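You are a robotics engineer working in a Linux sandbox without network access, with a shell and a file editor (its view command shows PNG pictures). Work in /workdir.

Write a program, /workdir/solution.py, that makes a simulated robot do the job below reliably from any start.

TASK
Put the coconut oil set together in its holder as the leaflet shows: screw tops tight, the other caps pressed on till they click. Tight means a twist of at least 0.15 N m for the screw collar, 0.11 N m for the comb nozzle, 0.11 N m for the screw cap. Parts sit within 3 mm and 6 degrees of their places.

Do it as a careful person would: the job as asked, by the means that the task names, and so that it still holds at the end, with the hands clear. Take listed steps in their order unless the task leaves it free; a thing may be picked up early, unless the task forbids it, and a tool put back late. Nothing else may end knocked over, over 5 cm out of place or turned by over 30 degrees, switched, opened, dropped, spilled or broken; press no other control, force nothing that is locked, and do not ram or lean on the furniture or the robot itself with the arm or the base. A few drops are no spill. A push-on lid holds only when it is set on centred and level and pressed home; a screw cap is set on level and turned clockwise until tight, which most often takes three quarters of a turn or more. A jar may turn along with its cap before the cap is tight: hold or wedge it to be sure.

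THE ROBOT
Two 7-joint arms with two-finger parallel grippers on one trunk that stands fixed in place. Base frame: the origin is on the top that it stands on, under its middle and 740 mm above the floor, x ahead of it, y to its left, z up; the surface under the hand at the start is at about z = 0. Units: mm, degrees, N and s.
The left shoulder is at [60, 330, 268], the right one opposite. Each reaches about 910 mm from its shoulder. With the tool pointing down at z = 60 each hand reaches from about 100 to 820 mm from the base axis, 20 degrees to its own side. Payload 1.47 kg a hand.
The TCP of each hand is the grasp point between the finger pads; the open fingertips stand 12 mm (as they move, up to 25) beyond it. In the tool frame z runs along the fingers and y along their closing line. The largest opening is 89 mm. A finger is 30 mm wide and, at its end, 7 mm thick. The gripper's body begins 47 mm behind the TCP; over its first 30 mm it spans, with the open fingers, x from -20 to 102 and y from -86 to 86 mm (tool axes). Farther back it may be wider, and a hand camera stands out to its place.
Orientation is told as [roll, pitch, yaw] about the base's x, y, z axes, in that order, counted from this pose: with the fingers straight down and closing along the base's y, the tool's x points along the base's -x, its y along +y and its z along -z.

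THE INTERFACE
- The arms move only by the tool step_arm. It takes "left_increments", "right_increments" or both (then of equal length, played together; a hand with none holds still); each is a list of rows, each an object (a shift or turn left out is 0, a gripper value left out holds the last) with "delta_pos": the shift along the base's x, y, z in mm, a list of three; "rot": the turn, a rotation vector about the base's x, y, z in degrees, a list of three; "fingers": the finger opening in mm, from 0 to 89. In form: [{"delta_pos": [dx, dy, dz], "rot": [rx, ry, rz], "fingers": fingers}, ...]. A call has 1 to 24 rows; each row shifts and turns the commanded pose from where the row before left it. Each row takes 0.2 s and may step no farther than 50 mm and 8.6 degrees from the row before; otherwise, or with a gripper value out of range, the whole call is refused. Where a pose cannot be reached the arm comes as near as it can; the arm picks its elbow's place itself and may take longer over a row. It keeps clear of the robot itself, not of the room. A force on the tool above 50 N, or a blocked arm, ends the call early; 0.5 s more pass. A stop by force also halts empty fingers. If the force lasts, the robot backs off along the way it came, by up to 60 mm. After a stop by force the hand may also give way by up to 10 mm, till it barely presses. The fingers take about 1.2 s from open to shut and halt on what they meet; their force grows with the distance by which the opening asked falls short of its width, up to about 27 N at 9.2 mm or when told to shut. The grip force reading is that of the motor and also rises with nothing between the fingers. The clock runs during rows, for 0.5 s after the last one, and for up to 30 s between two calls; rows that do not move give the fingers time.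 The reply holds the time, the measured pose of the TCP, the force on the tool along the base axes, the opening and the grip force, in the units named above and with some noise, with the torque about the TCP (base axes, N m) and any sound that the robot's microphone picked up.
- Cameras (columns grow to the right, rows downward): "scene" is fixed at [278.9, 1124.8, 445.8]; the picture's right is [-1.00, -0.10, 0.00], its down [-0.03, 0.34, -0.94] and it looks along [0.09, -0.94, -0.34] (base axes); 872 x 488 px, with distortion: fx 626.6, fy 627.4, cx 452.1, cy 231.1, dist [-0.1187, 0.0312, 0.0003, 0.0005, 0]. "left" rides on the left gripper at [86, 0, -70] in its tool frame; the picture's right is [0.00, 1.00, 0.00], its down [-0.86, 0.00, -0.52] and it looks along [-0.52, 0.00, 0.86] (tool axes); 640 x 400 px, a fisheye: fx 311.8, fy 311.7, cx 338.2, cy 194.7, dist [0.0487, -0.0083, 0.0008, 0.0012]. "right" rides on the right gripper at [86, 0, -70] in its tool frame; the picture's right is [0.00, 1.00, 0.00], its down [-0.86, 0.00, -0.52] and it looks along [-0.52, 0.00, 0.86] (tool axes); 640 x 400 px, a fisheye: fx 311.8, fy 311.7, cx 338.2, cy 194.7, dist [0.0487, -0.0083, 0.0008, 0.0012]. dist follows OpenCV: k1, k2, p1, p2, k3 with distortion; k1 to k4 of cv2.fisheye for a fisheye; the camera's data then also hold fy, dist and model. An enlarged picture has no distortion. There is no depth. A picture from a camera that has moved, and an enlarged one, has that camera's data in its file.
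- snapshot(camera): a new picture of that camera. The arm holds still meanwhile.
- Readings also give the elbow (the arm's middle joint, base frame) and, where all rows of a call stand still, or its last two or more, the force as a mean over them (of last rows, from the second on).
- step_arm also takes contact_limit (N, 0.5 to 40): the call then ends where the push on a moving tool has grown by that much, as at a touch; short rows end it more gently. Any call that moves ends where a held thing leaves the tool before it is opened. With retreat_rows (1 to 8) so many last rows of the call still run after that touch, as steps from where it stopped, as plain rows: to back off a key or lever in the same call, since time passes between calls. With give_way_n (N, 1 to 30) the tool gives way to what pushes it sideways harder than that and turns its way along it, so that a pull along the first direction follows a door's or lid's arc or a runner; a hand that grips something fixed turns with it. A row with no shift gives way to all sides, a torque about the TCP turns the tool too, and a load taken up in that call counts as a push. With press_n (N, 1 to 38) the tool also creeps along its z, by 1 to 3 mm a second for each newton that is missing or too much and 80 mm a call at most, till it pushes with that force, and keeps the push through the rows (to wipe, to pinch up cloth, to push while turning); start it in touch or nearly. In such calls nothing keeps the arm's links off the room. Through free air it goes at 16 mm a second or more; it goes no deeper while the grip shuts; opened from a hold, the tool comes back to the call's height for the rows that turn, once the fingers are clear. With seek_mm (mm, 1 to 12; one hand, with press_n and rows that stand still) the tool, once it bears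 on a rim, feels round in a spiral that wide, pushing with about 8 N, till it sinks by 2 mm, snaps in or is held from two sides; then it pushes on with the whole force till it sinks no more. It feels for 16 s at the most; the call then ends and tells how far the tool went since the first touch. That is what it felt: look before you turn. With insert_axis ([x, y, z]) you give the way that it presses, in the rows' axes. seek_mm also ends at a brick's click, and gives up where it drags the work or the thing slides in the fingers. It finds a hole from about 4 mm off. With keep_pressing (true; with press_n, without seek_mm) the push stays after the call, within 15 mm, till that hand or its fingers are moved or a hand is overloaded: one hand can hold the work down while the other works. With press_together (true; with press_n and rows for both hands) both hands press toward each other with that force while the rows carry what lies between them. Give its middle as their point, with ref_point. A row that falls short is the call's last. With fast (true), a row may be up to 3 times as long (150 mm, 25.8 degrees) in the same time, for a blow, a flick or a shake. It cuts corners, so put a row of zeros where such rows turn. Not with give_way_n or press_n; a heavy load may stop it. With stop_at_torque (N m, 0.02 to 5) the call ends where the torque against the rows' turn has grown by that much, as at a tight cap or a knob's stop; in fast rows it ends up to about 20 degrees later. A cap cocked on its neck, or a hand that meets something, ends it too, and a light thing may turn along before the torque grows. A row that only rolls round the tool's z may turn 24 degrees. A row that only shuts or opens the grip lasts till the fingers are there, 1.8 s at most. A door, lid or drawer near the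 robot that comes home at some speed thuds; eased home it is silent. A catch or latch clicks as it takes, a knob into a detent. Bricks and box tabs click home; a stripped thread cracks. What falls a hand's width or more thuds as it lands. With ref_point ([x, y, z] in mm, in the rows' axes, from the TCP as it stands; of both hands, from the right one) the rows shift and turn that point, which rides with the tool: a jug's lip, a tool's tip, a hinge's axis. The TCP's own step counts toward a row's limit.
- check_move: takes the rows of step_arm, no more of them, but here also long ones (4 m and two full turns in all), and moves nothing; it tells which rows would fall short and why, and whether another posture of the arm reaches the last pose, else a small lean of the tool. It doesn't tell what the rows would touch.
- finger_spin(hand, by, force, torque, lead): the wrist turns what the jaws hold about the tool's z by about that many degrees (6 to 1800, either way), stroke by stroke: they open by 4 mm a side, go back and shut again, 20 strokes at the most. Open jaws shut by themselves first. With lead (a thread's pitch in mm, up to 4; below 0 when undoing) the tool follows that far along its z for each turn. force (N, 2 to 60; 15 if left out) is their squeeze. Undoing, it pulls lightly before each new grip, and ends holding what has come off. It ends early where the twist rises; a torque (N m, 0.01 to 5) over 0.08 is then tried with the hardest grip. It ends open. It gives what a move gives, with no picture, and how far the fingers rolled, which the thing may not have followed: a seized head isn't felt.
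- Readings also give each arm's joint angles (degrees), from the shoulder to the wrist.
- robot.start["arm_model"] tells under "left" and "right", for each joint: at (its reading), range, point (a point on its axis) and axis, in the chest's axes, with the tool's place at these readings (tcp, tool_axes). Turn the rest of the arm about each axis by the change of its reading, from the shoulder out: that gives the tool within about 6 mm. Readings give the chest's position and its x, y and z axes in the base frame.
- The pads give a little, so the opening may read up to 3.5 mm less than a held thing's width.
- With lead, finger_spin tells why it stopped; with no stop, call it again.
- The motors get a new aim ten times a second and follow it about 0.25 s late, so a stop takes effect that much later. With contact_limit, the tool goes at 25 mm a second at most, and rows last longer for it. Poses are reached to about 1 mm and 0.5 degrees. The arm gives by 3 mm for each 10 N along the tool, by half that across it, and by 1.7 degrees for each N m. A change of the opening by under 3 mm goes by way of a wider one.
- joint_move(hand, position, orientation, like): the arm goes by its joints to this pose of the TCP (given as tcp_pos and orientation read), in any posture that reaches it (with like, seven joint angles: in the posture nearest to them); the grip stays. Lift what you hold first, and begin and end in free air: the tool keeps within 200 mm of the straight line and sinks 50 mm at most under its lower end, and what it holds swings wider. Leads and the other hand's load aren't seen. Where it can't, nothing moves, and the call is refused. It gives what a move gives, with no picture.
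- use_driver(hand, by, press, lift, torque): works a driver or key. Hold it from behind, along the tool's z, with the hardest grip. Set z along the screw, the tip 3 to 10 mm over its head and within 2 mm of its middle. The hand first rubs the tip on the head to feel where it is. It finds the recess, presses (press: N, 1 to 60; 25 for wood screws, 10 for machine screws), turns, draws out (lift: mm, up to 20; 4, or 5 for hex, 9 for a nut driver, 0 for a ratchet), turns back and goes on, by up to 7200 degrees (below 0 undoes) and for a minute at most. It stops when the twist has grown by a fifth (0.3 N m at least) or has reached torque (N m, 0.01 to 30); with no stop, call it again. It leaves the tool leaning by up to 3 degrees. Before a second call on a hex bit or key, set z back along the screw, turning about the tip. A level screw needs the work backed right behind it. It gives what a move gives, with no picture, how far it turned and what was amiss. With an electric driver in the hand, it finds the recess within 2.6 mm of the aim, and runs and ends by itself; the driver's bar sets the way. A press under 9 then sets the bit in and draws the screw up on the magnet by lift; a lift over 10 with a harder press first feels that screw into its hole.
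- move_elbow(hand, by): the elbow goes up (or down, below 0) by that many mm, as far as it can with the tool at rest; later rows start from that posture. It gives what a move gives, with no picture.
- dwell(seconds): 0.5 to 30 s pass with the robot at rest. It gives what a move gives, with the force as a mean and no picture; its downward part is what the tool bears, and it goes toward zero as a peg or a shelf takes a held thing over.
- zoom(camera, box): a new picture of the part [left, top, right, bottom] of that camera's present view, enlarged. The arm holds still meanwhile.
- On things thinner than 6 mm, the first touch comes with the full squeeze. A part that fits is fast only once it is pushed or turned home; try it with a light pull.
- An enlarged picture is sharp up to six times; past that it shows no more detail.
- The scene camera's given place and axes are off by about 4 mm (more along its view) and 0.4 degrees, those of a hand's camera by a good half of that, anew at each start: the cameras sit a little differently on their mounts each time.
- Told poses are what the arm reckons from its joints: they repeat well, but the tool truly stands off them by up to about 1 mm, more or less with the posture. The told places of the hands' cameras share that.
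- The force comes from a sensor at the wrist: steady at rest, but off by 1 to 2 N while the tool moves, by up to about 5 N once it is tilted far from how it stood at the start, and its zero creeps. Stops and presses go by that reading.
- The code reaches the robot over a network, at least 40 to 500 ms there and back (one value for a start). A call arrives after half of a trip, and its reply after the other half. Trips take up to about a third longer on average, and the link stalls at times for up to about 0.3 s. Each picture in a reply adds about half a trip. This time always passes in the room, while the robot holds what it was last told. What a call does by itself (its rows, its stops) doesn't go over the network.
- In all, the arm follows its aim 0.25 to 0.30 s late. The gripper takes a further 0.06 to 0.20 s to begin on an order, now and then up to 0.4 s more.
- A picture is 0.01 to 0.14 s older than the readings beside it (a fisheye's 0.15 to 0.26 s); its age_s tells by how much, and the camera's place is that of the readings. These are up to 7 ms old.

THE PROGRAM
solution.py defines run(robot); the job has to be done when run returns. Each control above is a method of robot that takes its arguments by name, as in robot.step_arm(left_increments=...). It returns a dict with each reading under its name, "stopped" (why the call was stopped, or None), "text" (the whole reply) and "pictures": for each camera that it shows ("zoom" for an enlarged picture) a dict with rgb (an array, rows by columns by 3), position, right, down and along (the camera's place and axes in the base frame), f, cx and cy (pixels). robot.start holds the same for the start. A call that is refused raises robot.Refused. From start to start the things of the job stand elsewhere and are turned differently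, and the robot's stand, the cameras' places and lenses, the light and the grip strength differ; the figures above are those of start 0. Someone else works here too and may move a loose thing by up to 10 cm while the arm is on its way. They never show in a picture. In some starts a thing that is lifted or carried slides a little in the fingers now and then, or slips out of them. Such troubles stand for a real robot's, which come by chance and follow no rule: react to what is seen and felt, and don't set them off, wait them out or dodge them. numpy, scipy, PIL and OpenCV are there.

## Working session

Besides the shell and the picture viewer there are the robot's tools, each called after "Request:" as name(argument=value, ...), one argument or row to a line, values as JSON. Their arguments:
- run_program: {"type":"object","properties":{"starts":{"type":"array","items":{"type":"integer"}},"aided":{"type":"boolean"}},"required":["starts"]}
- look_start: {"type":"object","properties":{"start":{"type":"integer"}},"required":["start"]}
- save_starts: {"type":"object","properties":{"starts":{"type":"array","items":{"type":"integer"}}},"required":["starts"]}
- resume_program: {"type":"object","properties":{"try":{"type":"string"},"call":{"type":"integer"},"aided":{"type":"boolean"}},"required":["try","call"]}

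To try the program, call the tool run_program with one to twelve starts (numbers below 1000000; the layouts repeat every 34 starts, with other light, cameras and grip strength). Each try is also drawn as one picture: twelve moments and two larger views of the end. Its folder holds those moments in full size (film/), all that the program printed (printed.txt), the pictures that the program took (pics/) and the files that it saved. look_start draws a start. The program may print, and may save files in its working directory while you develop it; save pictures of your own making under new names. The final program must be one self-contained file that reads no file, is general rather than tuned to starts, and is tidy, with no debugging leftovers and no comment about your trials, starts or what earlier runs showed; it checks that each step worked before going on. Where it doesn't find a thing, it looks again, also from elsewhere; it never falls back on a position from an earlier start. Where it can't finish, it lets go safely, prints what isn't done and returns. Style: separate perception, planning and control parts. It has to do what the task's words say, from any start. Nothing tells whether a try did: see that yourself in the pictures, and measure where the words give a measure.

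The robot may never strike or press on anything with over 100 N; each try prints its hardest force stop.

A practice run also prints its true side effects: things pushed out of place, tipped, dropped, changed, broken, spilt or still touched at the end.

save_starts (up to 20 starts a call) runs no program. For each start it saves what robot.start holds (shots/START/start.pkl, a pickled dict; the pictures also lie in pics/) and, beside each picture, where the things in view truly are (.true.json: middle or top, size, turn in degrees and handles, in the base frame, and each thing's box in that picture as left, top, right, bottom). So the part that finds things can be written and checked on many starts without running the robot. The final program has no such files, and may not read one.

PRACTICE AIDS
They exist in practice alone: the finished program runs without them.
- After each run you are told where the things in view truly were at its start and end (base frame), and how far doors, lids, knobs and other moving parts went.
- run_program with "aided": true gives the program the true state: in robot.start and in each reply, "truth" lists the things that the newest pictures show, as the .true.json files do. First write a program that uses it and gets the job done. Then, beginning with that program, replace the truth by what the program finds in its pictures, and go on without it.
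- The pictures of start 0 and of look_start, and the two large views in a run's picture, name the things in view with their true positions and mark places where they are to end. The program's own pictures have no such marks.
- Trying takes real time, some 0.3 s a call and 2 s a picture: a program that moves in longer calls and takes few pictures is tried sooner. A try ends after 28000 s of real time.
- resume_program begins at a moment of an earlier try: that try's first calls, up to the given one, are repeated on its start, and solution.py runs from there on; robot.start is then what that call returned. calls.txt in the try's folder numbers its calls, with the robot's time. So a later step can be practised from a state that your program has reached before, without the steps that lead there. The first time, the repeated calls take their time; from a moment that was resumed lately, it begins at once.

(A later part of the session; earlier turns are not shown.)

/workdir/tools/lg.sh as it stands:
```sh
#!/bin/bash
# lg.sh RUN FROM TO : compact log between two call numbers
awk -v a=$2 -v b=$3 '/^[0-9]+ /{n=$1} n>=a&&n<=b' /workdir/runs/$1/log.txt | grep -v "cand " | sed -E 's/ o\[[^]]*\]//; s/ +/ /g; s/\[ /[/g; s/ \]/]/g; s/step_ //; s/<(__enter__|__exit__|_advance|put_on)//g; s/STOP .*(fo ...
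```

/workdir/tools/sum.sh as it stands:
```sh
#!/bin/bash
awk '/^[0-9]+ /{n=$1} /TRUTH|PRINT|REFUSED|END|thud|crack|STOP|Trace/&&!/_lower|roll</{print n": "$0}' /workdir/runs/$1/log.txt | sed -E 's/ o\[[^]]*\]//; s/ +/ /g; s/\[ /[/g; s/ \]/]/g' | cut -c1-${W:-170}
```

```bash
cd /workdir && for s in 23 24 26 28; do echo "== $s"; W=130 tools/sum.sh 030_start$s | uniq -f1 -c | sed -E 's/^ +1 //; s/^ +//' ; done
```

```text
== 23
30: 30 45s step_ r _hovering<__enter__<fit p[342.1 211.4 194.] F[-0.1 0.2 0.] Mz 0.01 w 51.2 HEARD thud
31: PRINT DROP brown [342.1 211.3 193.8]
31: PRINT brown bottle: dropped
65: 65 112s step_ r _hovering<__enter__<fit p[426.8 224.4 201.1] F[0. -0.5 0.3] Mz 0.00 w 45.2 HEARD thud
66: PRINT DROP white [426.9 224.2 201.2]
66: PRINT white bottle: dropped
77: 77 134s step_ l line<_grip<take p[522.5 222. 47.3] F[0.1 0.1 1.3] Mz 0.01 w 50.0 STOP stopped in row 5 (left hand): the force 
78: PRINT white bottle: the left hand was stopped on its way
204: 204 411s step_ l _hovering<__enter__<fit p[232.5 111.7 154.2] F[0.1 0.1 0.1] Mz 0.02 w 23.6 HEARD thud
205: PRINT DROP roller [232.5 111.7 154.2]
205: PRINT roller ball insert: dropped
219: 219 437s step_ l _hovering<__enter__<set_down p[433.2 272.9 158.4] F[-0.1 0.6 0.1] Mz 0.02 w 24.4 HEARD thud
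220: PRINT DROP button [433.2 272.9 158.4]
220: PRINT roller ball insert: dropped
7 221: PRINT roller ball insert: no arm can get at it
229: 229 466s step_ l _hovering<__enter__<fit p[417.4 323.4 150.4] F[-0.1 0.2 0.5] Mz 0.02 w 36.0 HEARD thud
230: PRINT DROP collar [417.3 323.3 150.4]
230: PRINT screw collar: dropped
245: REFUSED joint_move joint_move was refused: it found no way there; nothing moved {'hand': 'left', 'position': [482.61843956614
246: REFUSED joint_move joint_move was refused: it found no way there; nothing moved {'hand': 'left', 'position': [165.41268291924
246: REFUSED joint_move joint_move was refused: it found no way there; nothing moved {'hand': 'left', 'position': [289.75173517915
246: REFUSED joint_move joint_move was refused: it found no way there; nothing moved {'hand': 'left', 'position': [224.40438146788
247: REFUSED joint_move joint_move was refused: it found no way there; nothing moved {'hand': 'left', 'position': [377.45082359530
247: PRINT screw collar: the left arm finds no way
299: 299 605s step_ l _hovering<__enter__<fit p[424.6 211.8 208.1] F[-0.2 0.6 0.3] Mz 0.01 w 36.0 HEARD thud
300: PRINT DROP nozzle [424.6 211.9 208.]
300: PRINT comb nozzle: dropped
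311: TRUTH moved nozzle [440. 300. 8.] -> [444. 297. 9.] [-14.0, 32.0] 138.0
319: TRUTH moved nozzle [326. -93. 39.] -> [320. -88. 36.] [0.0, 72.0] 138.0
379: 379 758s step_ l _hovering<__enter__<fit p[344.6 153.5 233.6] F[0.1 0.4 0.5] Mz 0.01 w 22.0 HEARD thud
380: PRINT DROP tip [344.6 153.6 233.5]
380: PRINT tip cap: dropped
455: TRUTH moved cap [387. 164. 15.] -> [412. 149. 12.] [-5.0, 28.0] -125.0
456: 456 893s step_ r _hovering<__enter__<fit p[367.8 174.5 179.6] F[0.1 0.7 -0.6] Mz 0.01 w 35.2 HEARD thud
457: PRINT DROP hood [367.7 174.5 179.6]
457: PRINT pump hood: dropped
503: END calls 503 pics 99 cpu 98 real 779 MB 291
== 24
9 59: PRINT white bottle: it came down on a rim
8 154: PRINT blue bottle: its place is not where it was
196: 196 488s step_ r _hovering<__enter__<fit p[373.9 -363.9 239.4] F[0.1 -0.3 -0.3] Mz 0.00 w 21.1 HEARD thud
197: PRINT DROP pump [373.9 -363.9 239.4]
197: PRINT pump: dropped
213: PRINT DROP button [407.1 -425.7 150.2]
213: PRINT pump: dropped
7 214: PRINT pump: no arm can get at it
214: END calls 214 pics 53 cpu 36 real 482 MB 291
== 26
110: PRINT DROP pump [533.1 -344.6 209.4]
110: PRINT pump: dropped
121: PRINT pump: it stands otherwise than it seemed from afar
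7 129: PRINT pump: the fingers did not get it
179: 179 323s step_ r _hovering<__enter__<fit p[651.2 -435.5 153.9] F[-0.9 0. -0.1] Mz 0.00 w 24.4 HEARD thud
180: PRINT DROP roller [651.2 -435.5 153.9]
180: PRINT roller ball insert: dropped
186: TRUTH moved roller [668. -391. 9.] -> [667. -395. 9.] [-6.0, 23.0] -54.0
190: TRUTH moved roller [666. -398. 9.] -> [664. -405. 9.] [-6.0, 23.0] -54.0
192: TRUTH moved roller [664. -405. 9.] -> [663. -409. 9.] [-6.0, 23.0] -54.0
196: TRUTH moved roller [661. -415. 9.] -> [660. -420. 9.] [-6.0, 23.0] -54.0
198: TRUTH moved roller [660. -420. 9.] -> [659. -424. 9.] [-6.0, 23.0] -54.0
199: TRUTH moved roller [659. -424. 9.] -> [657. -430. 9.] [-6.0, 23.0] -54.0
203: TRUTH moved roller [656. -435. 9.] -> [654. -440. 9.] [-6.0, 23.0] -54.0
205: TRUTH moved roller [653. -443. 9.] -> [652. -447. 9.] [-6.0, 23.0] -54.0
207: PRINT roller ball insert: the roller ball insert is not to be found
213: TRUTH moved roller [651. -452. 9.] -> [649. -458. 9.] [-6.0, 23.0] -54.0
216: TRUTH moved roller [649. -459. 9.] -> [647. -466. 9.] [-6.0, 23.0] -54.0
218: TRUTH moved roller [647. -467. 9.] -> [645. -471. 9.] [-6.0, 23.0] -54.0
220: TRUTH moved roller [645. -472. 9.] -> [644. -476. 9.] [-6.0, 23.0] -54.0
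222: TRUTH moved roller [644. -476. 9.] -> [643. -480. 9.] [-6.0, 23.0] -54.0
224: TRUTH moved roller [643. -480. 9.] -> [642. -484. 9.] [-6.0, 23.0] -54.0
226: TRUTH moved roller [642. -484. 9.] -> [640. -489. 9.] [-6.0, 23.0] -54.0
231: PRINT roller ball insert: the roller ball insert is not to be found
235: TRUTH moved roller [638. -497. 9.] -> [637. -501. 9.] [-6.0, 23.0] -54.0
238: TRUTH moved roller [637. -502. 9.] -> [635. -508. 9.] [-6.0, 23.0] -54.0
240: TRUTH moved roller [635. -508. 9.] -> [634. -513. 9.] [-6.0, 23.0] -54.0
244: TRUTH moved roller [633. -517. 9.] -> [631. -521. 9.] [-6.0, 23.0] -54.0
246: TRUTH moved roller [631. -522. 9.] -> [630. -526. 9.] [-6.0, 23.0] -54.0
247: TRUTH moved roller [630. -526. 9.] -> [629. -530. 9.] [-6.0, 23.0] -54.0
249: TRUTH moved roller [628. -533. 9.] -> [627. -537. 9.] [-6.0, 23.0] -54.0
253: PRINT roller ball insert: the roller ball insert is not to be found
256: TRUTH moved roller [626. -542. 9.] -> [624. -547. 9.] [-6.0, 23.0] -54.0
261: TRUTH moved roller [622. -553. 9.] -> [621. -558. 9.] [-6.0, 23.0] -54.0
264: TRUTH moved roller [621. -558. 9.] -> [619. -564. 9.] [-6.0, 23.0] -54.0
266: TRUTH moved roller [619. -565. 9.] -> [618. -569. 9.] [-6.0, 23.0] -54.0
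269: TRUTH moved roller [617. -572. 9.] -> [616. -577. 9.] [-6.0, 23.0] -54.0
273: TRUTH moved roller [614. -581. 9.] -> [613. -587. 9.] [-6.0, 23.0] -54.0
276: PRINT roller ball insert: the roller ball insert is not to be found
280: TRUTH moved roller [611. -592. 9.] -> [610. -598. 9.] [-6.0, 23.0] -54.0
283: TRUTH moved roller [610. -598. 9.] -> [608. -605. 9.] [-6.0, 23.0] -54.0
285: TRUTH moved roller [608. -605. 9.] -> [607. -609. 9.] [-6.0, 23.0] -54.0
288: TRUTH moved roller [606. -612. 9.] -> [605. -616. 9.] [-6.0, 23.0] -54.0
295: TRUTH moved roller [602. -626. 9.] -> [600. -631. 9.] [-6.0, 23.0] -54.0
296: TRUTH moved roller [600. -631. 9.] -> [599. -636. 9.] [-6.0, 23.0] -54.0
298: TRUTH moved roller [598. -639. 9.] -> [597. -643. 9.] [-6.0, 23.0] -54.0
300: TRUTH moved roller [597. -643. 9.] -> [595. -649. 9.] [-6.0, 23.0] -54.0
305: PRINT roller ball insert: the roller ball insert is not to be found
311: TRUTH moved roller [592. -661. 9.] -> [590. -667. 9.] [-6.0, 23.0] -54.0
314: TRUTH moved roller [590. -668. 9.] -> [589. -672. 9.] [-6.0, 23.0] -54.0
316: TRUTH moved roller [588. -674. 9.] -> [587. -680. 9.] [-6.0, 23.0] -54.0
317: TRUTH moved roller [587. -680. 9.] -> [585. -687. 9.] [-6.0, 23.0] -54.0
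320: PRINT roller ball insert: it is not where it was
324: TRUTH moved roller [583. -691. 9.] -> [582. -695. 9.] [-6.0, 23.0] -54.0
325: TRUTH moved roller [582. -695. 9.] -> [580. -702. 9.] [-6.0, 23.0] -54.0
328: TRUTH moved roller [580. -702. 9.] -> [579. -707. 9.] [-6.0, 23.0] -54.0
331: TRUTH moved roller [579. -707. 9.] -> [577. -713. 9.] [-6.0, 23.0] -54.0
333: TRUTH moved roller [577. -713. 9.] -> [576. -717. 9.] [-6.0, 23.0] -54.0
334: TRUTH moved roller [576. -717. 9.] -> [574. -724. 9.] [-6.0, 23.0] -54.0
338: TRUTH moved roller [573. -730. 9.] -> [571. -734. 9.] [-6.0, 23.0] -54.0
341: PRINT the right arm finds no way
341: TRUTH moved roller [570. -737. 9.] -> [569. -741. 9.] [-6.0, 23.0] -54.0
345: TRUTH moved roller [568. -745. 9.] -> [567. -750. 9.] [-6.0, 23.0] -54.0
346: TRUTH moved roller [567. -750. 9.] -> [566. -754. 9.] [-6.0, 23.0] -54.0
349: PRINT roller ball insert: the roller ball insert is not to be found
355: TRUTH moved roller [563. -762. 9.] -> [562. -766. 9.] [-6.0, 23.0] -54.0
357: TRUTH moved roller [561. -769. 9.] -> [560. -775. 9.] [-6.0, 23.0] -54.0
360: PRINT roller ball insert: it is not where it was
363: TRUTH moved roller [556. -787. 9.] -> [555. -791. 9.] [-6.0, 23.0] -54.0
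364: TRUTH moved roller [555. -791. 9.] -> [554. -795. 9.] [-6.0, 23.0] -54.0
366: TRUTH moved roller [554. -795. 9.] -> [552. -802. 9.] [-6.0, 23.0] -54.0
369: TRUTH moved roller [551. -807. 9.] -> [549. -812. 9.] [-6.0, 23.0] -54.0
373: TRUTH moved roller [548. -817. 9.] -> [547. -821. 9.] [-6.0, 23.0] -54.0
375: TRUTH moved roller [547. -822. 9.] -> [545. -827. 9.] [-6.0, 23.0] -54.0
382: TRUTH moved roller [542. -837. 9.] -> [540. -844. 9.] [-6.0, 23.0] -54.0
389: TRUTH moved roller [537. -855. 9.] -> [536. -861. 9.] [-6.0, 23.0] -54.0
433: END calls 433 pics 141 cpu 107 real 663 MB 283
== 28
56: 56 86s step_ r _hovering<__enter__<fit p[368.1 -260.2 210.9] F[0.2 0. 0.] Mz 0.00 w 45.2 HEARD thud
57: PRINT DROP white [368.1 -260.2 210.9]
57: PRINT white bottle: dropped
140: 140 258s step_ r _hovering<__enter__<fit p[533.6 -349.5 209.6] F[0.3 0.1 -0.6] Mz -0.01 w 21.1 HEARD thud
141: PRINT DROP pump [533.2 -349.2 209.3]
141: PRINT pump: dropped
4 153: PRINT the left arm finds no way
167: PRINT the right arm finds no way
168: PRINT the left arm finds no way
168: PRINT pump: the pump is not to be found
2 180: PRINT pump: the fingers did not get it
211: PRINT pump: it stands otherwise than it seemed from afar
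3 220: PRINT pump: the fingers did not get it
303: 303 590s step_ l _hovering<__enter__<fit p[281.7 -33.7 150.5] F[-0.2 -0.2 0.4] Mz -0.02 w 36.0 HEARD thud
304: PRINT DROP nozzle [281.7 -33.7 150.5]
304: PRINT comb nozzle: dropped
318: PRINT comb nozzle: the fingers did not get it
322: TRUTH moved nozzle [338. -37. 8.] -> [338. -33. 11.] [-10.0, 32.0] 56.0
323: TRUTH moved nozzle [338. -33. 11.] -> [336. -37. 12.] [-10.0, 34.0] 55.0
326: REFUSED joint_move joint_move was refused: it found no way there; nothing moved {'hand': 'left', 'position': [258.84111652554
332: TRUTH moved nozzle [217. -51. 38.] -> [220. -57. 36.] [0.0, 72.0] -25.0
414: END calls 414 pics 81 cpu 108 real 651 MB 284
```

```bash
cd /workdir && for s in 29 30 31 32; do echo "== $s"; W=130 tools/sum.sh 030_start$s | uniq -f1 -c | sed -E 's/^ +1 //; s/^ +//' ; done
```

```text
== 29
48: 48 77s step_ l _push_in<_insert<_bring_home p[354.4 389. 80.3] F[-1.1 -0.5 3.2] Mz 0.00 w 42.1 miss[-0.5 -0. 0.] STOP stopped 
60: 60 97s step_ l _hovering<__exit__<take p[277.3 222.6 186.] F[0.2 -0.1 0.2] Mz -0.02 w 0.0 STOP stopped in row 6 (left hand): t
62: PRINT white bottle: it slipped out of the fingers
110: 110 190s step_ l _hovering<__enter__<fit p[368.1 212.5 216.1] F[-0.2 -0.2 -0.3] Mz 0.00 w 21.3 HEARD thud
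111: PRINT DROP pump [368. 212.6 216.1]
111: PRINT pump: dropped
8 126: PRINT pump: the fingers did not get it
310: 310 569s step_ l _hovering<__enter__<fit p[549. 472.6 149.5] F[0.2 -0.8 0.2] Mz -0.01 w 21.6 HEARD thud
311: PRINT DROP tip [549.1 472.5 149.5]
311: PRINT tip cap: dropped
325: REFUSED joint_move joint_move was refused: it found no way there; nothing moved {'hand': 'left', 'position': [435.01175716823
330: TRUTH moved tip [416. 557. 14.] -> [419. 556. 8.] [0.0, 16.0] -144.0
341: 341 633s joint l joints<_reach<travel p[385.2 312.4 230.6] F[0.3 -0.7 0.1] Mz -0.01 w 0.0 dq 0 HEARD thud STOP stopped (left 
341: PRINT tip cap: the left arm was stopped on its way
6 371: PRINT tip cap: the tip cap is not to be found
481: END calls 481 pics 121 cpu 91 real 686 MB 284
== 30
30: PRINT the left arm finds no way
49: 49 83s step_ r _hovering<__enter__<fit p[303.7 309.2 194.7] F[-0.1 0. 0.3] Mz 0.01 w 51.2 HEARD thud
50: PRINT DROP brown [303.9 309.1 194.6]
50: PRINT brown bottle: dropped
164: 164 315s step_ l _hovering<__enter__<fit p[350.4 162. 214.8] F[0.2 -0.1 0.1] Mz 0.01 w 21.2 HEARD thud
165: PRINT DROP pump [350.4 162. 214.7]
165: PRINT pump: dropped
8 179: PRINT pump: the fingers did not get it
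243: 243 454s step_ l _hovering<__enter__<set_down p[72.6 -72.5 159.1] F[0.2 -0.2 -0.4] Mz 0.01 w 24.4 HEARD thud
244: PRINT DROP roller [72.7 -72.6 159.1]
244: PRINT roller ball insert: dropped
249: TRUTH moved roller [-26. -181. 9.] -> [-29. -187. 9.] [-5.0, 22.0] -13.0
252: TRUTH moved roller [-29. -187. 9.] -> [-32. -193. 9.] [-5.0, 22.0] -13.0
261: TRUTH moved roller [-38. -207. 9.] -> [-41. -212. 9.] [-5.0, 22.0] -13.0
263: PRINT roller ball insert: the roller ball insert is not to be found
266: TRUTH moved roller [-41. -214. 9.] -> [-43. -218. 9.] [-5.0, 22.0] -13.0
2 267: PRINT the left arm finds no way
267: TRUTH moved roller [-43. -218. 9.] -> [-45. -222. 9.] [-5.0, 22.0] -13.0
271: TRUTH moved roller [-47. -225. 9.] -> [-49. -230. 9.] [-5.0, 22.0] -13.0
272: PRINT the left arm finds no way
275: TRUTH moved roller [-51. -234. 9.] -> [-54. -240. 9.] [-5.0, 22.0] -13.0
277: TRUTH moved roller [-55. -243. 9.] -> [-57. -247. 9.] [-5.0, 22.0] -13.0
283: TRUTH moved roller [-60. -255. 9.] -> [-62. -259. 9.] [-5.0, 22.0] -13.0
284: PRINT the left arm finds no way
284: TRUTH moved roller [-62. -259. 9.] -> [-66. -267. 9.] [-5.0, 22.0] -13.0
288: PRINT roller ball insert: the roller ball insert is not to be found
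291: TRUTH moved roller [-69. -274. 9.] -> [-72. -280. 9.] [-5.0, 22.0] -13.0
295: TRUTH moved roller [-75. -285. 9.] -> [-77. -291. 9.] [-5.0, 22.0] -13.0
297: TRUTH moved roller [-77. -291. 9.] -> [-79. -295. 9.] [-5.0, 22.0] -13.0
304: PRINT the left arm finds no way
311: PRINT roller ball insert: the roller ball insert is not to be found
322: PRINT the left arm finds no way
332: PRINT roller ball insert: the roller ball insert is not to be found
2 345: PRINT the left arm finds no way
358: PRINT roller ball insert: the roller ball insert is not to be found
2 361: PRINT the left arm finds no way
377: PRINT roller ball insert: the roller ball insert is not to be found
391: PRINT the left arm finds no way
399: PRINT roller ball insert: the roller ball insert is not to be found
415: PRINT the left arm finds no way
425: PRINT roller ball insert: the roller ball insert is not to be found
433: TRUTH moved tip [402. 189. 8.] -> [305. 1. 10.] [0.0, 21.0] 114.0
434: TRUTH moved tip [305. 1. 10.] -> [293. -9. 6.] [-3.0, 15.0] 165.0
435: PRINT DROP nozzle [387.7 264.8 182.3]
435: PRINT comb nozzle: dropped
450: PRINT comb nozzle: the fingers did not get it
455: TRUTH moved nozzle [489. 191. 8.] -> [488. 198. 12.] [-7.0, 32.0] -76.0
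463: TRUTH moved nozzle [319. 7. 39.] -> [325. -3. 36.] [0.0, 72.0] -59.0
471: PRINT comb nozzle: it stands otherwise than it seemed from afar
476: 476 864s step_ r line<_grip<take p[325.3 1.4 35.3] F[0.5 -0.7 -0.7] Mz 0.01 w 41.2 STOP stopped in row 8 (right hand): the fo
477: PRINT comb nozzle: the right hand was stopped on its way
482: TRUTH moved tip [293. -11. 6.] -> [298. -12. 7.] [-2.0, 15.0] 160.0
483: TRUTH moved tip [298. -12. 7.] -> [255. -9. 6.] [-3.0, 15.0] 176.0
532: PRINT tip cap: it is not where it was
546: 546 985s step_ r _hovering<__enter__<set_down p[252.8 -56.7 151.1] F[0.4 -0.4 0.5] Mz 0.07 w 22.4 HEARD thud
547: PRINT DROP tip [252.7 -56.7 151.1]
547: PRINT tip cap: dropped
579: REFUSED joint_move joint_move was refused: it found no way there; nothing moved {'hand': 'left', 'position': [666.44990032755
579: REFUSED joint_move joint_move was refused: it found no way there; nothing moved {'hand': 'left', 'position': [590.67164408715
579: REFUSED joint_move joint_move was refused: it found no way there; nothing moved {'hand': 'left', 'position': [619.77526889745
579: REFUSED joint_move joint_move was refused: it found no way there; nothing moved {'hand': 'left', 'position': [518.09358977940
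580: REFUSED joint_move joint_move was refused: it found no way there; nothing moved {'hand': 'left', 'position': [685.41299434570
580: PRINT tip cap: the left arm finds no way
580: REFUSED joint_move joint_move was refused: it found no way there; nothing moved {'hand': 'left', 'position': [680.06599671488
580: REFUSED joint_move joint_move was refused: it found no way there; nothing moved {'hand': 'left', 'position': [590.67161858860
580: REFUSED joint_move joint_move was refused: it found no way there; nothing moved {'hand': 'left', 'position': [619.77523989220
580: REFUSED joint_move joint_move was refused: it found no way there; nothing moved {'hand': 'left', 'position': [518.09356779778
581: REFUSED joint_move joint_move was refused: it found no way there; nothing moved {'hand': 'left', 'position': [680.06599671488
581: PRINT tip cap: the left arm finds no way
581: REFUSED joint_move joint_move was refused: it found no way there; nothing moved {'hand': 'left', 'position': [637.05719107337
581: REFUSED joint_move joint_move was refused: it found no way there; nothing moved {'hand': 'left', 'position': [590.67161858860
581: REFUSED joint_move joint_move was refused: it found no way there; nothing moved {'hand': 'left', 'position': [619.77523989220
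581: REFUSED joint_move joint_move was refused: it found no way there; nothing moved {'hand': 'left', 'position': [518.09356779778
582: REFUSED joint_move joint_move was refused: it found no way there; nothing moved {'hand': 'left', 'position': [637.05719107337
582: PRINT tip cap: the left arm finds no way
582: REFUSED joint_move joint_move was refused: it found no way there; nothing moved {'hand': 'left', 'position': [450.09110702870
582: REFUSED joint_move joint_move was refused: it found no way there; nothing moved {'hand': 'left', 'position': [590.67161858860
582: REFUSED joint_move joint_move was refused: it found no way there; nothing moved {'hand': 'left', 'position': [619.77523989220
582: REFUSED joint_move joint_move was refused: it found no way there; nothing moved {'hand': 'left', 'position': [518.09356779778
583: REFUSED joint_move joint_move was refused: it found no way there; nothing moved {'hand': 'left', 'position': [450.09110702870
583: PRINT tip cap: the left arm finds no way
583: REFUSED joint_move joint_move was refused: it found no way there; nothing moved {'hand': 'left', 'position': [439.36803359334
583: REFUSED joint_move joint_move was refused: it found no way there; nothing moved {'hand': 'left', 'position': [590.67161858860
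583: REFUSED joint_move joint_move was refused: it found no way there; nothing moved {'hand': 'left', 'position': [619.77523989220
583: REFUSED joint_move joint_move was refused: it found no way there; nothing moved {'hand': 'left', 'position': [518.09356779778
584: REFUSED joint_move joint_move was refused: it found no way there; nothing moved {'hand': 'left', 'position': [439.36803359334
584: PRINT tip cap: the left arm finds no way
584: REFUSED joint_move joint_move was refused: it found no way there; nothing moved {'hand': 'left', 'position': [676.39349138901
584: REFUSED joint_move joint_move was refused: it found no way there; nothing moved {'hand': 'left', 'position': [590.67161858860
584: REFUSED joint_move joint_move was refused: it found no way there; nothing moved {'hand': 'left', 'position': [619.77523989220
584: REFUSED joint_move joint_move was refused: it found no way there; nothing moved {'hand': 'left', 'position': [518.09356779778
585: REFUSED joint_move joint_move was refused: it found no way there; nothing moved {'hand': 'left', 'position': [676.39349138901
585: PRINT tip cap: the left arm finds no way
585: REFUSED joint_move joint_move was refused: it found no way there; nothing moved {'hand': 'left', 'position': [613.49340139389
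585: REFUSED joint_move joint_move was refused: it found no way there; nothing moved {'hand': 'left', 'position': [590.67161858860
585: REFUSED joint_move joint_move was refused: it found no way there; nothing moved {'hand': 'left', 'position': [619.77523989220
585: REFUSED joint_move joint_move was refused: it found no way there; nothing moved {'hand': 'left', 'position': [518.09356779778
586: REFUSED joint_move joint_move was refused: it found no way there; nothing moved {'hand': 'left', 'position': [613.49340139389
586: Traceback (most recent call last):
586: END calls 586 pics 156 cpu 120 real 828 MB 285
== 31
65: PRINT white bottle: it came down on a rim
105: 105 198s step_ r _hovering<__enter__<fit p[397.7 -194.5 226.3] F[-0.2 -0.3 0.] Mz 0.00 w 21.3 HEARD thud
106: PRINT DROP pump [397.8 -194.6 226.3]
106: PRINT pump: dropped
113: TRUTH moved button [467. -201. 8.] -> [544. -236. 8.] [0.0, 16.0] -48.0
116: PRINT pump: it is not where it was
7 116: PRINT pump: no arm can get at it
143: 143 265s step_ r _hovering<__enter__<fit p[453.5 -345.2 158.4] F[-0.4 -0.3 0.4] Mz -0.01 w 31.5 HEARD thud
144: PRINT DROP cap [453.5 -345.2 158.4]
144: PRINT screw cap: dropped
158: 158 294s joint r joints<_reach<travel p[460. -254.8 165.] F[-0.4 -0.8 -0.1] Mz -0.04 w 0.0 dq 143 HEARD thud STOP stopped (ri
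158: PRINT screw cap: the right arm was stopped on its way
7 163: PRINT screw cap: no arm can get at it
172: 172 326s step_ r _hovering<__enter__<fit p[377.6 -79.4 156.1] F[-0.6 -0.2 0.4] Mz 0.00 w 35.7 HEARD thud
173: PRINT DROP nozzle [377.6 -79.5 156.1]
173: PRINT comb nozzle: dropped
8 197: PRINT comb nozzle: the comb nozzle is not to be found
341: END calls 341 pics 136 cpu 163 real 653 MB 288
== 32
81: 81 145s step_ r _hovering<__enter__<fit p[78.1 79.9 182.7] F[0.4 0.3 0.4] Mz 0.01 w 37.1 HEARD thud
82: PRINT DROP blue [78.1 80. 182.7]
82: PRINT blue bottle: dropped
111: 111 205s step_ r _hovering<__exit__<take p[423.1 -558.9 179.5] F[0.4 0.5 0.] Mz 0.00 w 0.0 STOP stopped in row 6 (right hand)
113: PRINT blue bottle: it slipped out of the fingers
159: 159 300s step_ r _hovering<__exit__<take p[526.4 -335.1 210.5] F[0.2 0.6 -0.2] Mz 0.01 w 0.0 STOP stopped in row 5 (right han
161: PRINT pump: it slipped out of the fingers
8 187: PRINT pump: the pump is not to be found
380: 380 714s step_ r _hovering<__enter__<fit p[294.2 -81.6 154.8] F[0.6 0.7 -0.1] Mz 0.01 w 31.8 HEARD thud
381: PRINT DROP cap [294.3 -81.8 154.7]
381: PRINT screw cap: dropped
396: 396 742s step_ l _hovering<__enter__<set_down p[367.1 -137.2 173.8] F[0.2 -0.4 -0.3] Mz -0.02 w 24.8 HEARD thud
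397: PRINT DROP button [367.3 -137.1 173.5]
397: PRINT screw cap: dropped
7 398: PRINT screw cap: no arm can get at it
452: 452 844s step_ r line<_grip<take p[311.1 -153.8 38.] F[0.4 0.5 1.4] Mz 0.02 w 27.3 STOP stopped in row 4 (right hand): the fo
453: PRINT tip cap: the right hand was stopped on its way
474: END calls 474 pics 164 cpu 121 real 749 MB 284
```

```bash
cd /workdir && for r in runs/02[3-9]_start* runs/030_start*; do f=$r/calls.txt; n=$(grep -c . $f); echo -n "$(basename $r) calls $n: "; grep -hE "slipped|slid in|was stopped" $r/printed.txt $r/log.txt 2>/dev/null | sed 's/PRINT //' | sort -u | tr '\n' ';' | cut -c1-200; echo; done; grep -h "left the\|leaves the\|slipp" runs/0*/log.txt | grep STOP | cut -c1-330 | head
```

```text
023_start0 calls 278: 
023_start14 calls 553: 
024_start0 calls 311: 
024_start1 calls 159: 
024_start2 calls 302: 
024_start3 calls 348: 
024_start5 calls 420: brown bottle: it has slid in the fingers;brown bottle: the right arm was stopped on its way;screw cap: the right arm was stopped on its way;white bottle: it slipped out of the fingers;

024_start6 calls 409: brown bottle: it slipped out of the fingers;white bottle: it slipped out of the fingers;

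025_start1 calls 380: 
025_start10 calls 326: 
025_start11 calls 221: blue bottle: it has slid in the fingers;screw cap: it has slid in the fingers;screw cap: it slipped out of the fingers;white bottle: it slipped out of the fingers;

025_start12 calls 314: 
025_start13 calls 159: 
025_start7 calls 376: 
025_start8 calls 313: comb nozzle: the left hand was stopped on its way;

025_start9 calls 373: 
026_start13 calls 44: 
027_start11 calls 287: 
027_start13 calls 379: 
027_start15 calls 553: 
027_start18 calls 361: 
027_start22 calls 398: 
027_start25 calls 143: 
027_start27 calls 106: brown bottle: it has slid in the fingers;white bottle: the right arm was stopped on its way;

027_start9 calls 338: 
028_start25 calls 102: 
029_start11 calls 368: 
029_start16 calls 560: pump hood: it has slid in the fingers;

029_start17 calls 476: roller ball insert: it has slid in the fingers;roller ball insert: the right arm was stopped on its way;

029_start19 calls 355: 
029_start20 calls 315: 
029_start21 calls 398: blue bottle: the right arm was stopped on its way;

029_start25 calls 409: 
029_start27 calls 568: comb nozzle: it slipped out of the fingers;

030_start23 calls 503: white bottle: the left hand was stopped on its way;

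030_start24 calls 214: 
030_start26 calls 433: 
030_start28 calls 414: 
030_start29 calls 481: tip cap: the left arm was stopped on its way;white bottle: it slipped out of the fingers;

030_start30 calls 586: comb nozzle: the right hand was stopped on its way;

030_start31 calls 341: screw cap: the right arm was stopped on its way;

030_start32 calls 474: blue bottle: it slipped out of the fingers;pump: it slipped out of the fingers;tip cap: the right hand was stopped on its way;

39 51s joint r joints<_reach<travel p[344.1 302.9 193.8] o[  -0.1   -0.3 -134.6] F[-0.1  0.3  0.1] Mz 0.01 w 0.0 dq 1 HEARD thud STOP stopped (right hand): the held thing left the tool; the commanded pose is now the measured one
87 134s step_ l _hovering<__exit__<take p[417.4 431.3 186.3] o[ -0.3   0.2 152.8] F[-0.5  0.1  0.6] Mz 0.00 w 0.0 STOP stopped in row 6 (left hand): the held thing left the tool; the commanded pose is now the measured one
171 268s joint r joints<_reach<travel p[397.1 185.3 164.8] o[ -0.1  -0.1 -23.2] F[-0.6 -0.1  0.5] Mz 0.00 w 0.0 dq 36 HEARD thud STOP stopped (right hand): the held thing left the tool; the commanded pose is now the measured one
55 82s step_ r _hovering<__exit__<take p[ 317.1 -374.2  191.7] o[ -0.1   0.4 148.1] F[-0.3 -0.4  0.1] Mz 0.00 w 0.0 STOP stopped in row 6 (right hand): the held thing left the tool; the commanded pose is now the measured one
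85 130s step_ l _hovering<__exit__<take p[ 278.3 -200.6  192.2] o[  0.    0.1 124.4] F[ 0.4 -0.5  1.7] Mz 0.00 w 0.0 STOP stopped in row 6 (left hand): the held thing left the tool; the commanded pose is now the measured one
101 190s joint r joints<_reach<travel p[348.4 -68.1 341.7] o[   0.1    0.  -131.3] F[-0.3  0.1  0. ] Mz 0.00 w 0.0 dq 1 HEARD thud, thud STOP stopped (right hand): the held thing left the tool; the commanded pose is now the measured one
106 206s joint r joints<_reach<retire p[350.2 -69.5 342.3] o[   0.2    0.  -131.7] F[ 1.6 -1.   0.4] Mz -0.01 w 0.0 dq 10 STOP stopped (right hand): the held thing left the tool; the commanded pose is now the measured one
112 253s joint r joints<_reach<travel p[227.  223.4 225.6] o[  -0.3    0.2 -147.7] F[0.3 0.1 0.5] Mz -0.03 w 0.0 dq 40 HEARD thud STOP stopped (right hand): the held thing left the tool; the commanded pose is now the measured one
80 134s joint r joints<_reach<travel p[173.3 -42.6 197.6] o[  0.    0.1 -84.6] F[-0.1  0.2  0.4] Mz -0.01 w 0.0 dq 46 HEARD thud STOP stopped (right hand): the held thing left the tool; the commanded pose is now the measured one
60 97s step_ l _hovering<__exit__<take p[277.3 222.6 186. ] o[ -0.1   0.4 135. ] F[ 0.2 -0.1  0.2] Mz -0.02 w 0.0 STOP stopped in row 6 (left hand): the held thing left the tool; the commanded pose is now the measured one
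```

```bash
cd /workdir && W=175 tools/lg.sh 030_start24 0 70 | grep -v "^ *bears\|snaps" | tail -62
```

```text
26 0s zoom l look<_close_up<_examine pic23
27 28s r fingers<take p[446.5 -473.8 340.1] F[0.1 -0. 0.2] Mz 0.00 w 56.0
28 30s joint r joints<_reach<travel p[471.9 -403. 193.1] F[-0.1 0. 0.3] Mz -0.01 w 56.0 dq 0
29 33s r line<_hovering p[471.7 -403.2 129.6] F[-0.1 0.1 0.3] Mz 0.00 w 56.0
30 0s zoom r look<_look_at<_grip pic24
 fit brown track<_grip<take sup 0.72/274 d[1.3 1.4 0.] r[0. 0. -0.] true[0.4 0.2 0.] -0.3
31 37s r line<_grip<take p[473.2 -404.4 71.6] F[0. 0.1 0.4] Mz 0.00 w 56.0
32 39s r fingers<_grip<take p[473.2 -404.4 71.7] F[-0.1 0. 0.4] Mz 0.01 w 41.9
33 41s r _hovering<take p[472.7 -404.4 193.7] F[-0.1 0. -1.1] Mz 0.00 w 41.9
34 45s joint r joints<_reach<travel p[313.4 -333.1 193.4] F[0.2 -0.1 -1.3] Mz 0.00 w 41.9 dq 1
35 48s r line<_hovering p[313.1 -333.2 117.5] F[0.1 0.1 -0.9] Mz 0.00 w 41.9 miss[-0.4 0.4 37.8]
36 0s zoom r look<_take_aim<fit pic25
 fit brown in_hand<_take_aim<fit sup 0.64/268 d[-0.4 0. 0.] r[-0. 0. -0.] true[-0.2 0.1 -0.2] -0.2
 fit brown in_hand<_take_aim<fit sup 0.68/268 d[-0.1 0.1 0.3] r[0. -0. -0.1] true[0.1 0.1 0.1] -0.3
 fit holder track<_take_aim<fit sup 0.90/206 d[0.7 1.2 0.] r[0. 0. -0.1] true[0.5 -0.3 0.] -0.3
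37 51s r line<_insert<_bring_home p[313.1 -332.1 106.6] F[-0.1 0.1 -1.2] Mz 0.00 w 41.9 miss[-0.1 -0. 27.2]
38 54s r _lower<_push_in<_insert p[313.1 -332.3 79.8] F[0.1 -0.1 0.6] Mz 0.00 w 41.9 miss[-0.1 -0.2 0.4] STOP force on the tool changed
39 55s r bear<_release<_bring_home p[313. -332.3 79.8] F[0.2 -0.2 0.5] Mz 0.00 w 41.9 miss[-0.2 -0.2 0.4]
40 56s r fingers<_release<_bring_home p[313. -332.3 79.7] F[0.1 -0.1 0.4] Mz 0.00 w 53.6
41 57s r line<_bring_home<fit p[313.2 -331.9 118.2] F[0. -0.3 0.3] Mz 0.00 w 53.6
42 0s zoom r look<_look_at<_inspect pic26
 fit brown seated<_inspect<_bring_home sup 0.77/277 d[-0. -0.2 0.3] r[0. 0. 0.3] true[0.2 -0.1 0.3] -0.1
43 59s r _hovering<fit p[312.6 -331.8 193.4] F[-0.1 -0.2 0.1] Mz 0.00 w 53.6
44 61s r fingers<take p[312.8 -331.6 193.6] F[-0.1 -0.1 0.3] Mz 0.01 w 49.6
45 63s joint l joints<_reach<travel p[415. 125.5 377.8] F[0.3 0.1 -0.4] Mz 0.00 w 49.9 dq 0
46 65s joint r joints<_reach<travel p[296.6 -118.2 201.4] F[-0.2 -0.1 0.5] Mz 0.00 w 49.6 dq 1
47 69s r line<_hovering p[296.5 -119.4 140.6] F[0. 0.1 0.4] Mz 0.01 w 49.6
48 0s zoom r look<_look_at<_grip pic27
 fit white track<_grip<take sup 0.83/268 d[-1.1 0.1 0.] r[0. 0. -0.4] true[-0.4 -0.1 0.] -0.3
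49 73s r line<_grip<take p[295.5 -119.5 79.2] F[0.1 -0.1 0.3] Mz 0.01 w 49.6
50 74s r fingers<_grip<take p[295.4 -119.5 79.2] F[-0. -0.1 0.4] Mz 0.00 w 36.0
51 76s r _hovering<take p[295.5 -119.8 201.2] F[-0.2 0. -0.7] Mz 0.00 w 36.0
52 78s joint r joints<_reach<travel p[372.5 -275.6 201.1] F[-0.1 -0.2 -0.8] Mz 0.00 w 36.0 dq 0
53 82s r line<_hovering p[372.4 -275.3 125.2] F[-0.2 -0.3 -0.7] Mz 0.00 w 36.0 miss[-0. -0.1 38.]
54 0s zoom r look<_take_aim<fit pic28
 fit white in_hand<_take_aim<fit sup 0.64/264 d[-0.1 0. 0.] r[-0. -0. 0.] true[-1.1 -0.4 -0.] -0.3
 fit white in_hand<_take_aim<fit sup 0.76/264 d[0.3 0. 0.4] r[-0. -0. 0.1] true[-0.7 -0.4 0.4] -0.2
 fit holder track<_take_aim<fit sup 0.95/98 d[-7.9 0.2 0.] r[0. 0. -0.] true[-7.4 -0.2 0.] -0.3
55 84s r line<_insert<_bring_home p[366.2 -280.6 113.9] F[-0.3 -0.2 -1.] Mz 0.01 w 36.0 miss[-0.2 0.1 27.1]
56 86s r _lower<_push_in<_insert p[366.9 -280.5 111.] F[-0.2 -0.1 0.5] Mz 0.00 w 36.0 miss[0.5 0.2 24.2] STOP force on the tool changed
57 87s r _lower<_push_in<_insert p[365.9 -280.7 111.2] F[-0.7 0.2 0.8] Mz -0.01 w 36.0 miss[-0.7 0.1 24.4] STOP force on the tool changed
58 104s r _push_in<_insert<_bring_home p[368. -278.2 111.1] F[-0.5 -0.7 7.2] Mz -0.01 w 36.0 miss[1.2 2.2 24.3]
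59 106s r _hovering<fit p[367.6 -279.1 198.] F[-0.5 -0.5 -0.9] Mz 0.00 w 36.0
PRINT white bottle: it came down on a rim
60 110s r line<_hovering p[365.9 -281. 122.] F[-0.3 -0.3 -0.7] Mz 0.00 w 36.0 miss[0. -0.3 35.2]
61 0s zoom r look<_take_aim<fit pic29
 fit white in_hand<_take_aim<fit sup 0.77/265 d[0. 0. 0.] r[0. 0. 0.] true[-0.4 -0.2 0.2] -0.4
 fit white in_hand<_take_aim<fit sup 0.77/265 d[0. 0. 0.] r[0. 0. 0.] true[-0.4 -0.2 0.2] -0.4
 fit holder track<_take_aim<fit sup 0.93/92 d[-6.8 0.2 0.] r[0. 0. -0.] true[-14.2 0.2 0.] -0.3
62 112s r line<_insert<_bring_home p[361.1 -285.7 111.3] F[0.1 0.2 0.1] Mz -0.01 w 36.0 miss[0.3 -0.3 24.5]
63 113s r _lower<_push_in<_insert p[361.2 -285.8 111.3] F[-0.8 -0.1 1.] Mz 0.00 w 36.0 miss[0.2 -0.4 24.5] STOP force on the tool changed
64 114s r _lower<_push_in<_insert p[361.5 -285.9 111.2] F[-0.7 -0.2 0.9] Mz 0.01 w 36.0 miss[0.3 -0.5 24.4] STOP force on the tool changed
65 132s r _push_in<_insert<_bring_home p[364.6 -287.9 111.2] F[-0.2 -0.3 7.] Mz -0.01 w 36.0 miss[4.1 -2.1 24.4]
66 133s r _hovering<fit p[361. -288.6 196.9] F[0. -0.1 -1.] Mz -0.01 w 36.0
PRINT white bottle: it came down on a rim
67 134s joint r joints<_reach<travel p[361.4 -285.3 200.1] F[0.3 -0.1 -1.] Mz 0.00 w 36.0 dq 1
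68 138s r line<_hovering p[361. -285.5 124.7] F[0.1 -0.2 -1.1] Mz 0.00 w 36.0 miss[-0.4 -0.5 37.9]
69 0s zoom r look<_take_aim<fit pic30
 fit white in_hand<_take_aim<fit sup 0.78/265 d[0. 0. 0.] r[0. -0. 0.] true[0. -0.5 0.9] -0.2
 fit white in_hand<_take_aim<fit sup 0.78/265 d[-0. 0. -0.] r[-0. -0. 0.] true[0. -0.5 0.9] -0.2
 fit holder track<_take_aim<fit sup 0.74/105 d[-3. 0. 0.] r[0. 0. 0.] true[-17.2 -0.1 0.] -0.3
70 140s r line<_insert<_bring_home p[358.8 -287.4 113.8] F[0.3 -0.3 -0.8] Mz 0.00 w 36.0 miss[-0.4 -0.3 27.]
```

```bash
cd /workdir && cat tools/rv.py; rm -f view/a.png; S=0.8 C=2 python3 tools/rv.py 030_start24 36:holder 54:holder
```

```text
"""rv.py RUN pic[:name,name] ... -> view/a.png ; names are drawn at the believed place, NAME! at the true one"""
from side import *
import os
def pics(run):
    f=open(glob.glob(f'/workdir/runs/{run}*/data.pkl')[0] if '_' not in run else f'/workdir/runs/{run}/data.pkl','rb'); out=[None]
    while True:
        try: out.append(pickle.load(f))
        except Exception: return out
def tp(d,n):
    t=d['T'][n]; P=Pose.upright([*t['centre'][:2],t['foot_top_z'][0]],t['yaw']); return P@Pose([-3.5,0,0]) if n=='nozzle' else P
def closeup(d):
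    d['rgb']=cv2.imdecode(d['png'],1); h=d['cam']
    if h=='scene': return CloseUp(Picture(d),None,Pose(),50)
    if h+'_opening' not in d['state']: return CloseUp(Picture(d),d['tints'][h],Picture(d).pose@Pose(*d['mounts'][h]).inverse(),50)
    T=tool(d,h); return CloseUp(Picture(d,T@Pose(*d['mounts'][h])),d['tints'][h],T,d['state'][h+'_opening'])
def places(d):
    P={n:Pose(*v) for n,v in d['P'].items()}
    if d['load']: h,n,p,R=d['load']; P[n]=tool(d,h)@Pose(p,R)
    return P
if __name__=='__main__':
    ims=[];labs=[]; scale=float(os.environ.get('S',.6))
    for a in sys.argv[1:]:
        if '_' in a: D=pics(a); continue
        k,names=(a.split(':')+[''])[:2]; d=D[int(k)]; v=closeup(d); P=places(d)
        ims.append(draw(v.picture,[(SHAPES[n.strip('!')],tp(d,n[:-1]) if n[-1]=='!' else P[n]) for n in names.split(',') if n],v.hand,count=150)); labs.append(a)
    cv2.imwrite('/workdir/view/a.png',montage(ims,min(len(ims),int(os.environ.get('C',3))),scale,labs))Traceback (most recent call last):
  File "/workdir/tools/rv.py", line 24, in <module>
    k,names=(a.split(':')+[''])[:2]; d=D[int(k)]; v=closeup(d); P=places(d)
                                       ~^^^^^^^^
IndexError: list index out of range
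```

View /workdir/view/a.png

```text
The path /workdir/view/a.png does not exist. Please provide a valid path.
```

```bash
cd /workdir && rm -f view/a.png; S=0.8 C=2 python3 tools/rv.py 030_start24 25:holder! 28:holder!
```

```text
(no output)
```

View /workdir/view/a.png

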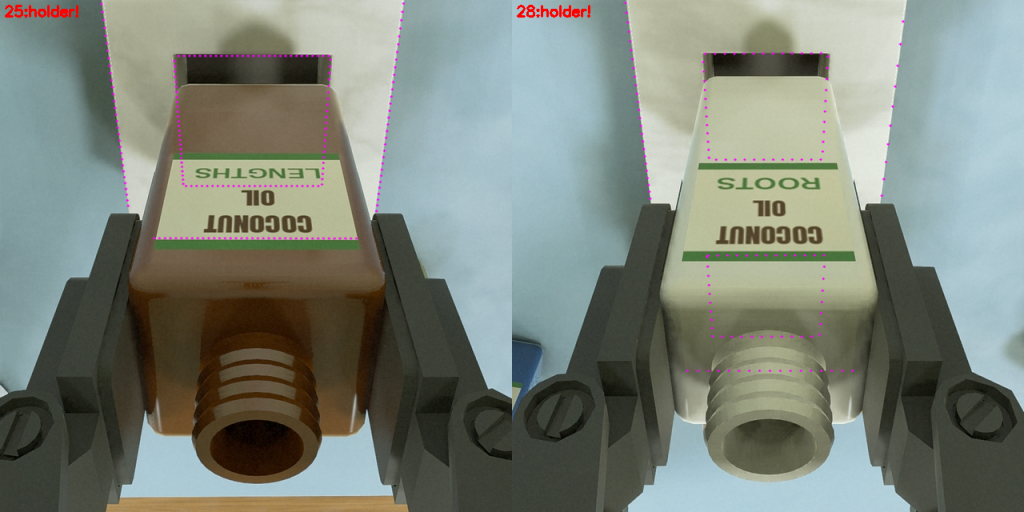

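```bash
cd /workdir && W=165 tools/lg.sh 030_start23 238 252 | grep -v "^ *bears\|snaps" | cut -c1-165; grep -A0 "REFUSED" runs/030_start23/log.txt | head -2 | cut -c1-420; sed -n '244,247p' runs/030_start23/calls.txt | cut -c1-300
```

```text
238 480s joint l joints<joints<_reach p[404.9 359. 161.3] F[-0.1 0.3 0.8] Mz 0.06 w 41.2 dq 4
239 482s joint l joints<joints<_reach p[409.3 349.2 214.5] F[0.1 0.6 0.1] Mz 0.06 w 41.2 dq 4
240 483s joint l joints<_reach<travel p[388.3 383.9 149.6] F[0.2 0.3 0.5] Mz 0.06 w 41.2 dq 1
241 488s l line<_hovering p[387.8 383.3 53.6] F[0. 0.3 0.2] Mz 0.08 w 41.2
242 0s zoom l look<_look_at<_grip pic60
 fit collar track<_grip<take sup 0.68/244 d[-0.3 0.1 0.] r[0. -0. -0.3] true[9.6 -0.6 18.1]
243 492s l line<_grip<take p[396.2 348.3 27.3] F[-0.1 0.6 0.2] Mz 0.09 w 41.2
244 493s l fingers<_grip<take p[396.2 348.3 27.3] F[-0.1 0.6 0.3] Mz 0.09 w 26.4
245 495s l _hovering<take p[388.4 383.4 149.4] F[0. 0.6 0.2] Mz 0.08 w 26.4
REFUSED joint_move joint_move was refused: it found no way there; nothing moved {'hand': 'left', 'position': [482.61843956614786, 98.63605307921341, 231.874140679298
246 497s joint l joints<_reach<retire p[388.4 396.9 206.2] F[-0.1 0.3 0.4] Mz 0.09 w 26.4 dq 5
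REFUSED joint_move joint_move was refused: it found no way there; nothing moved {'hand': 'left', 'position': [165.41268291924143, 678.9420670995958, 181.562216543806
REFUSED joint_move joint_move was refused: it found no way there; nothing moved {'hand': 'left', 'position': [289.75173517915937, 527.4751575631091, 154.176597942442
REFUSED joint_move joint_move was refused: it found no way there; nothing moved {'hand': 'left', 'position': [224.4043814678883, 655.3361327398861, 181.5622165437682
247 501s joint l joints<joints<_reach p[425. 229.1 163.1] F[-0.1 0.7 0.4] Mz 0.10 w 26.4 dq 1
REFUSED joint_move joint_move was refused: it found no way there; nothing moved {'hand': 'left', 'position': [377.45082359530227, 6.145176544589049, 217.096757019282
PRINT screw collar: the left arm finds no way
248 504s joint l joints<_reach<travel p[472.7 456.5 151.8] F[-0.3 0.4 0.5] Mz 0.07 w 26.4 dq 0
249 509s l line<_hovering p[472.3 456.2 64.5] F[-0.2 0.7 0.5] Mz 0.10 w 26.4
250 512s l _lower<set_down<_unload p[472.8 456.1 30.5] F[-0.3 0.4 1.1] Mz 0.07 w 26.0 STOP force on the tool changed
251 513s l bear<_release<set_down p[472.8 456.1 30.5] F[-0.2 0.5 0.8] Mz 0.07 w 26.0
252 514s l fingers<_release<set_down p[472.8 456. 30.4] F[-0.2 0.6 0.7] Mz 0.09 w 38.4
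REFUSED joint_move joint_move was refused: it found no way there; nothing moved {'hand': 'left', 'position': [482.61843956614786, 98.63605307921341, 231.87414067929888], 'orientation': [2.709832588606916e-12, -8.55798740522789, -141.08572032614404], 'like': [-18.600626129051747, 7.03825258229127, 45.87940411314627, 109.98017190176026, 2.981807262228663, 68.61189999614037, 64.96824747062675]}
--
244 493.0 s step_arm
245 495.0 s step_arm
246 497.2 s joint_move
247 501.4 s joint_move
```

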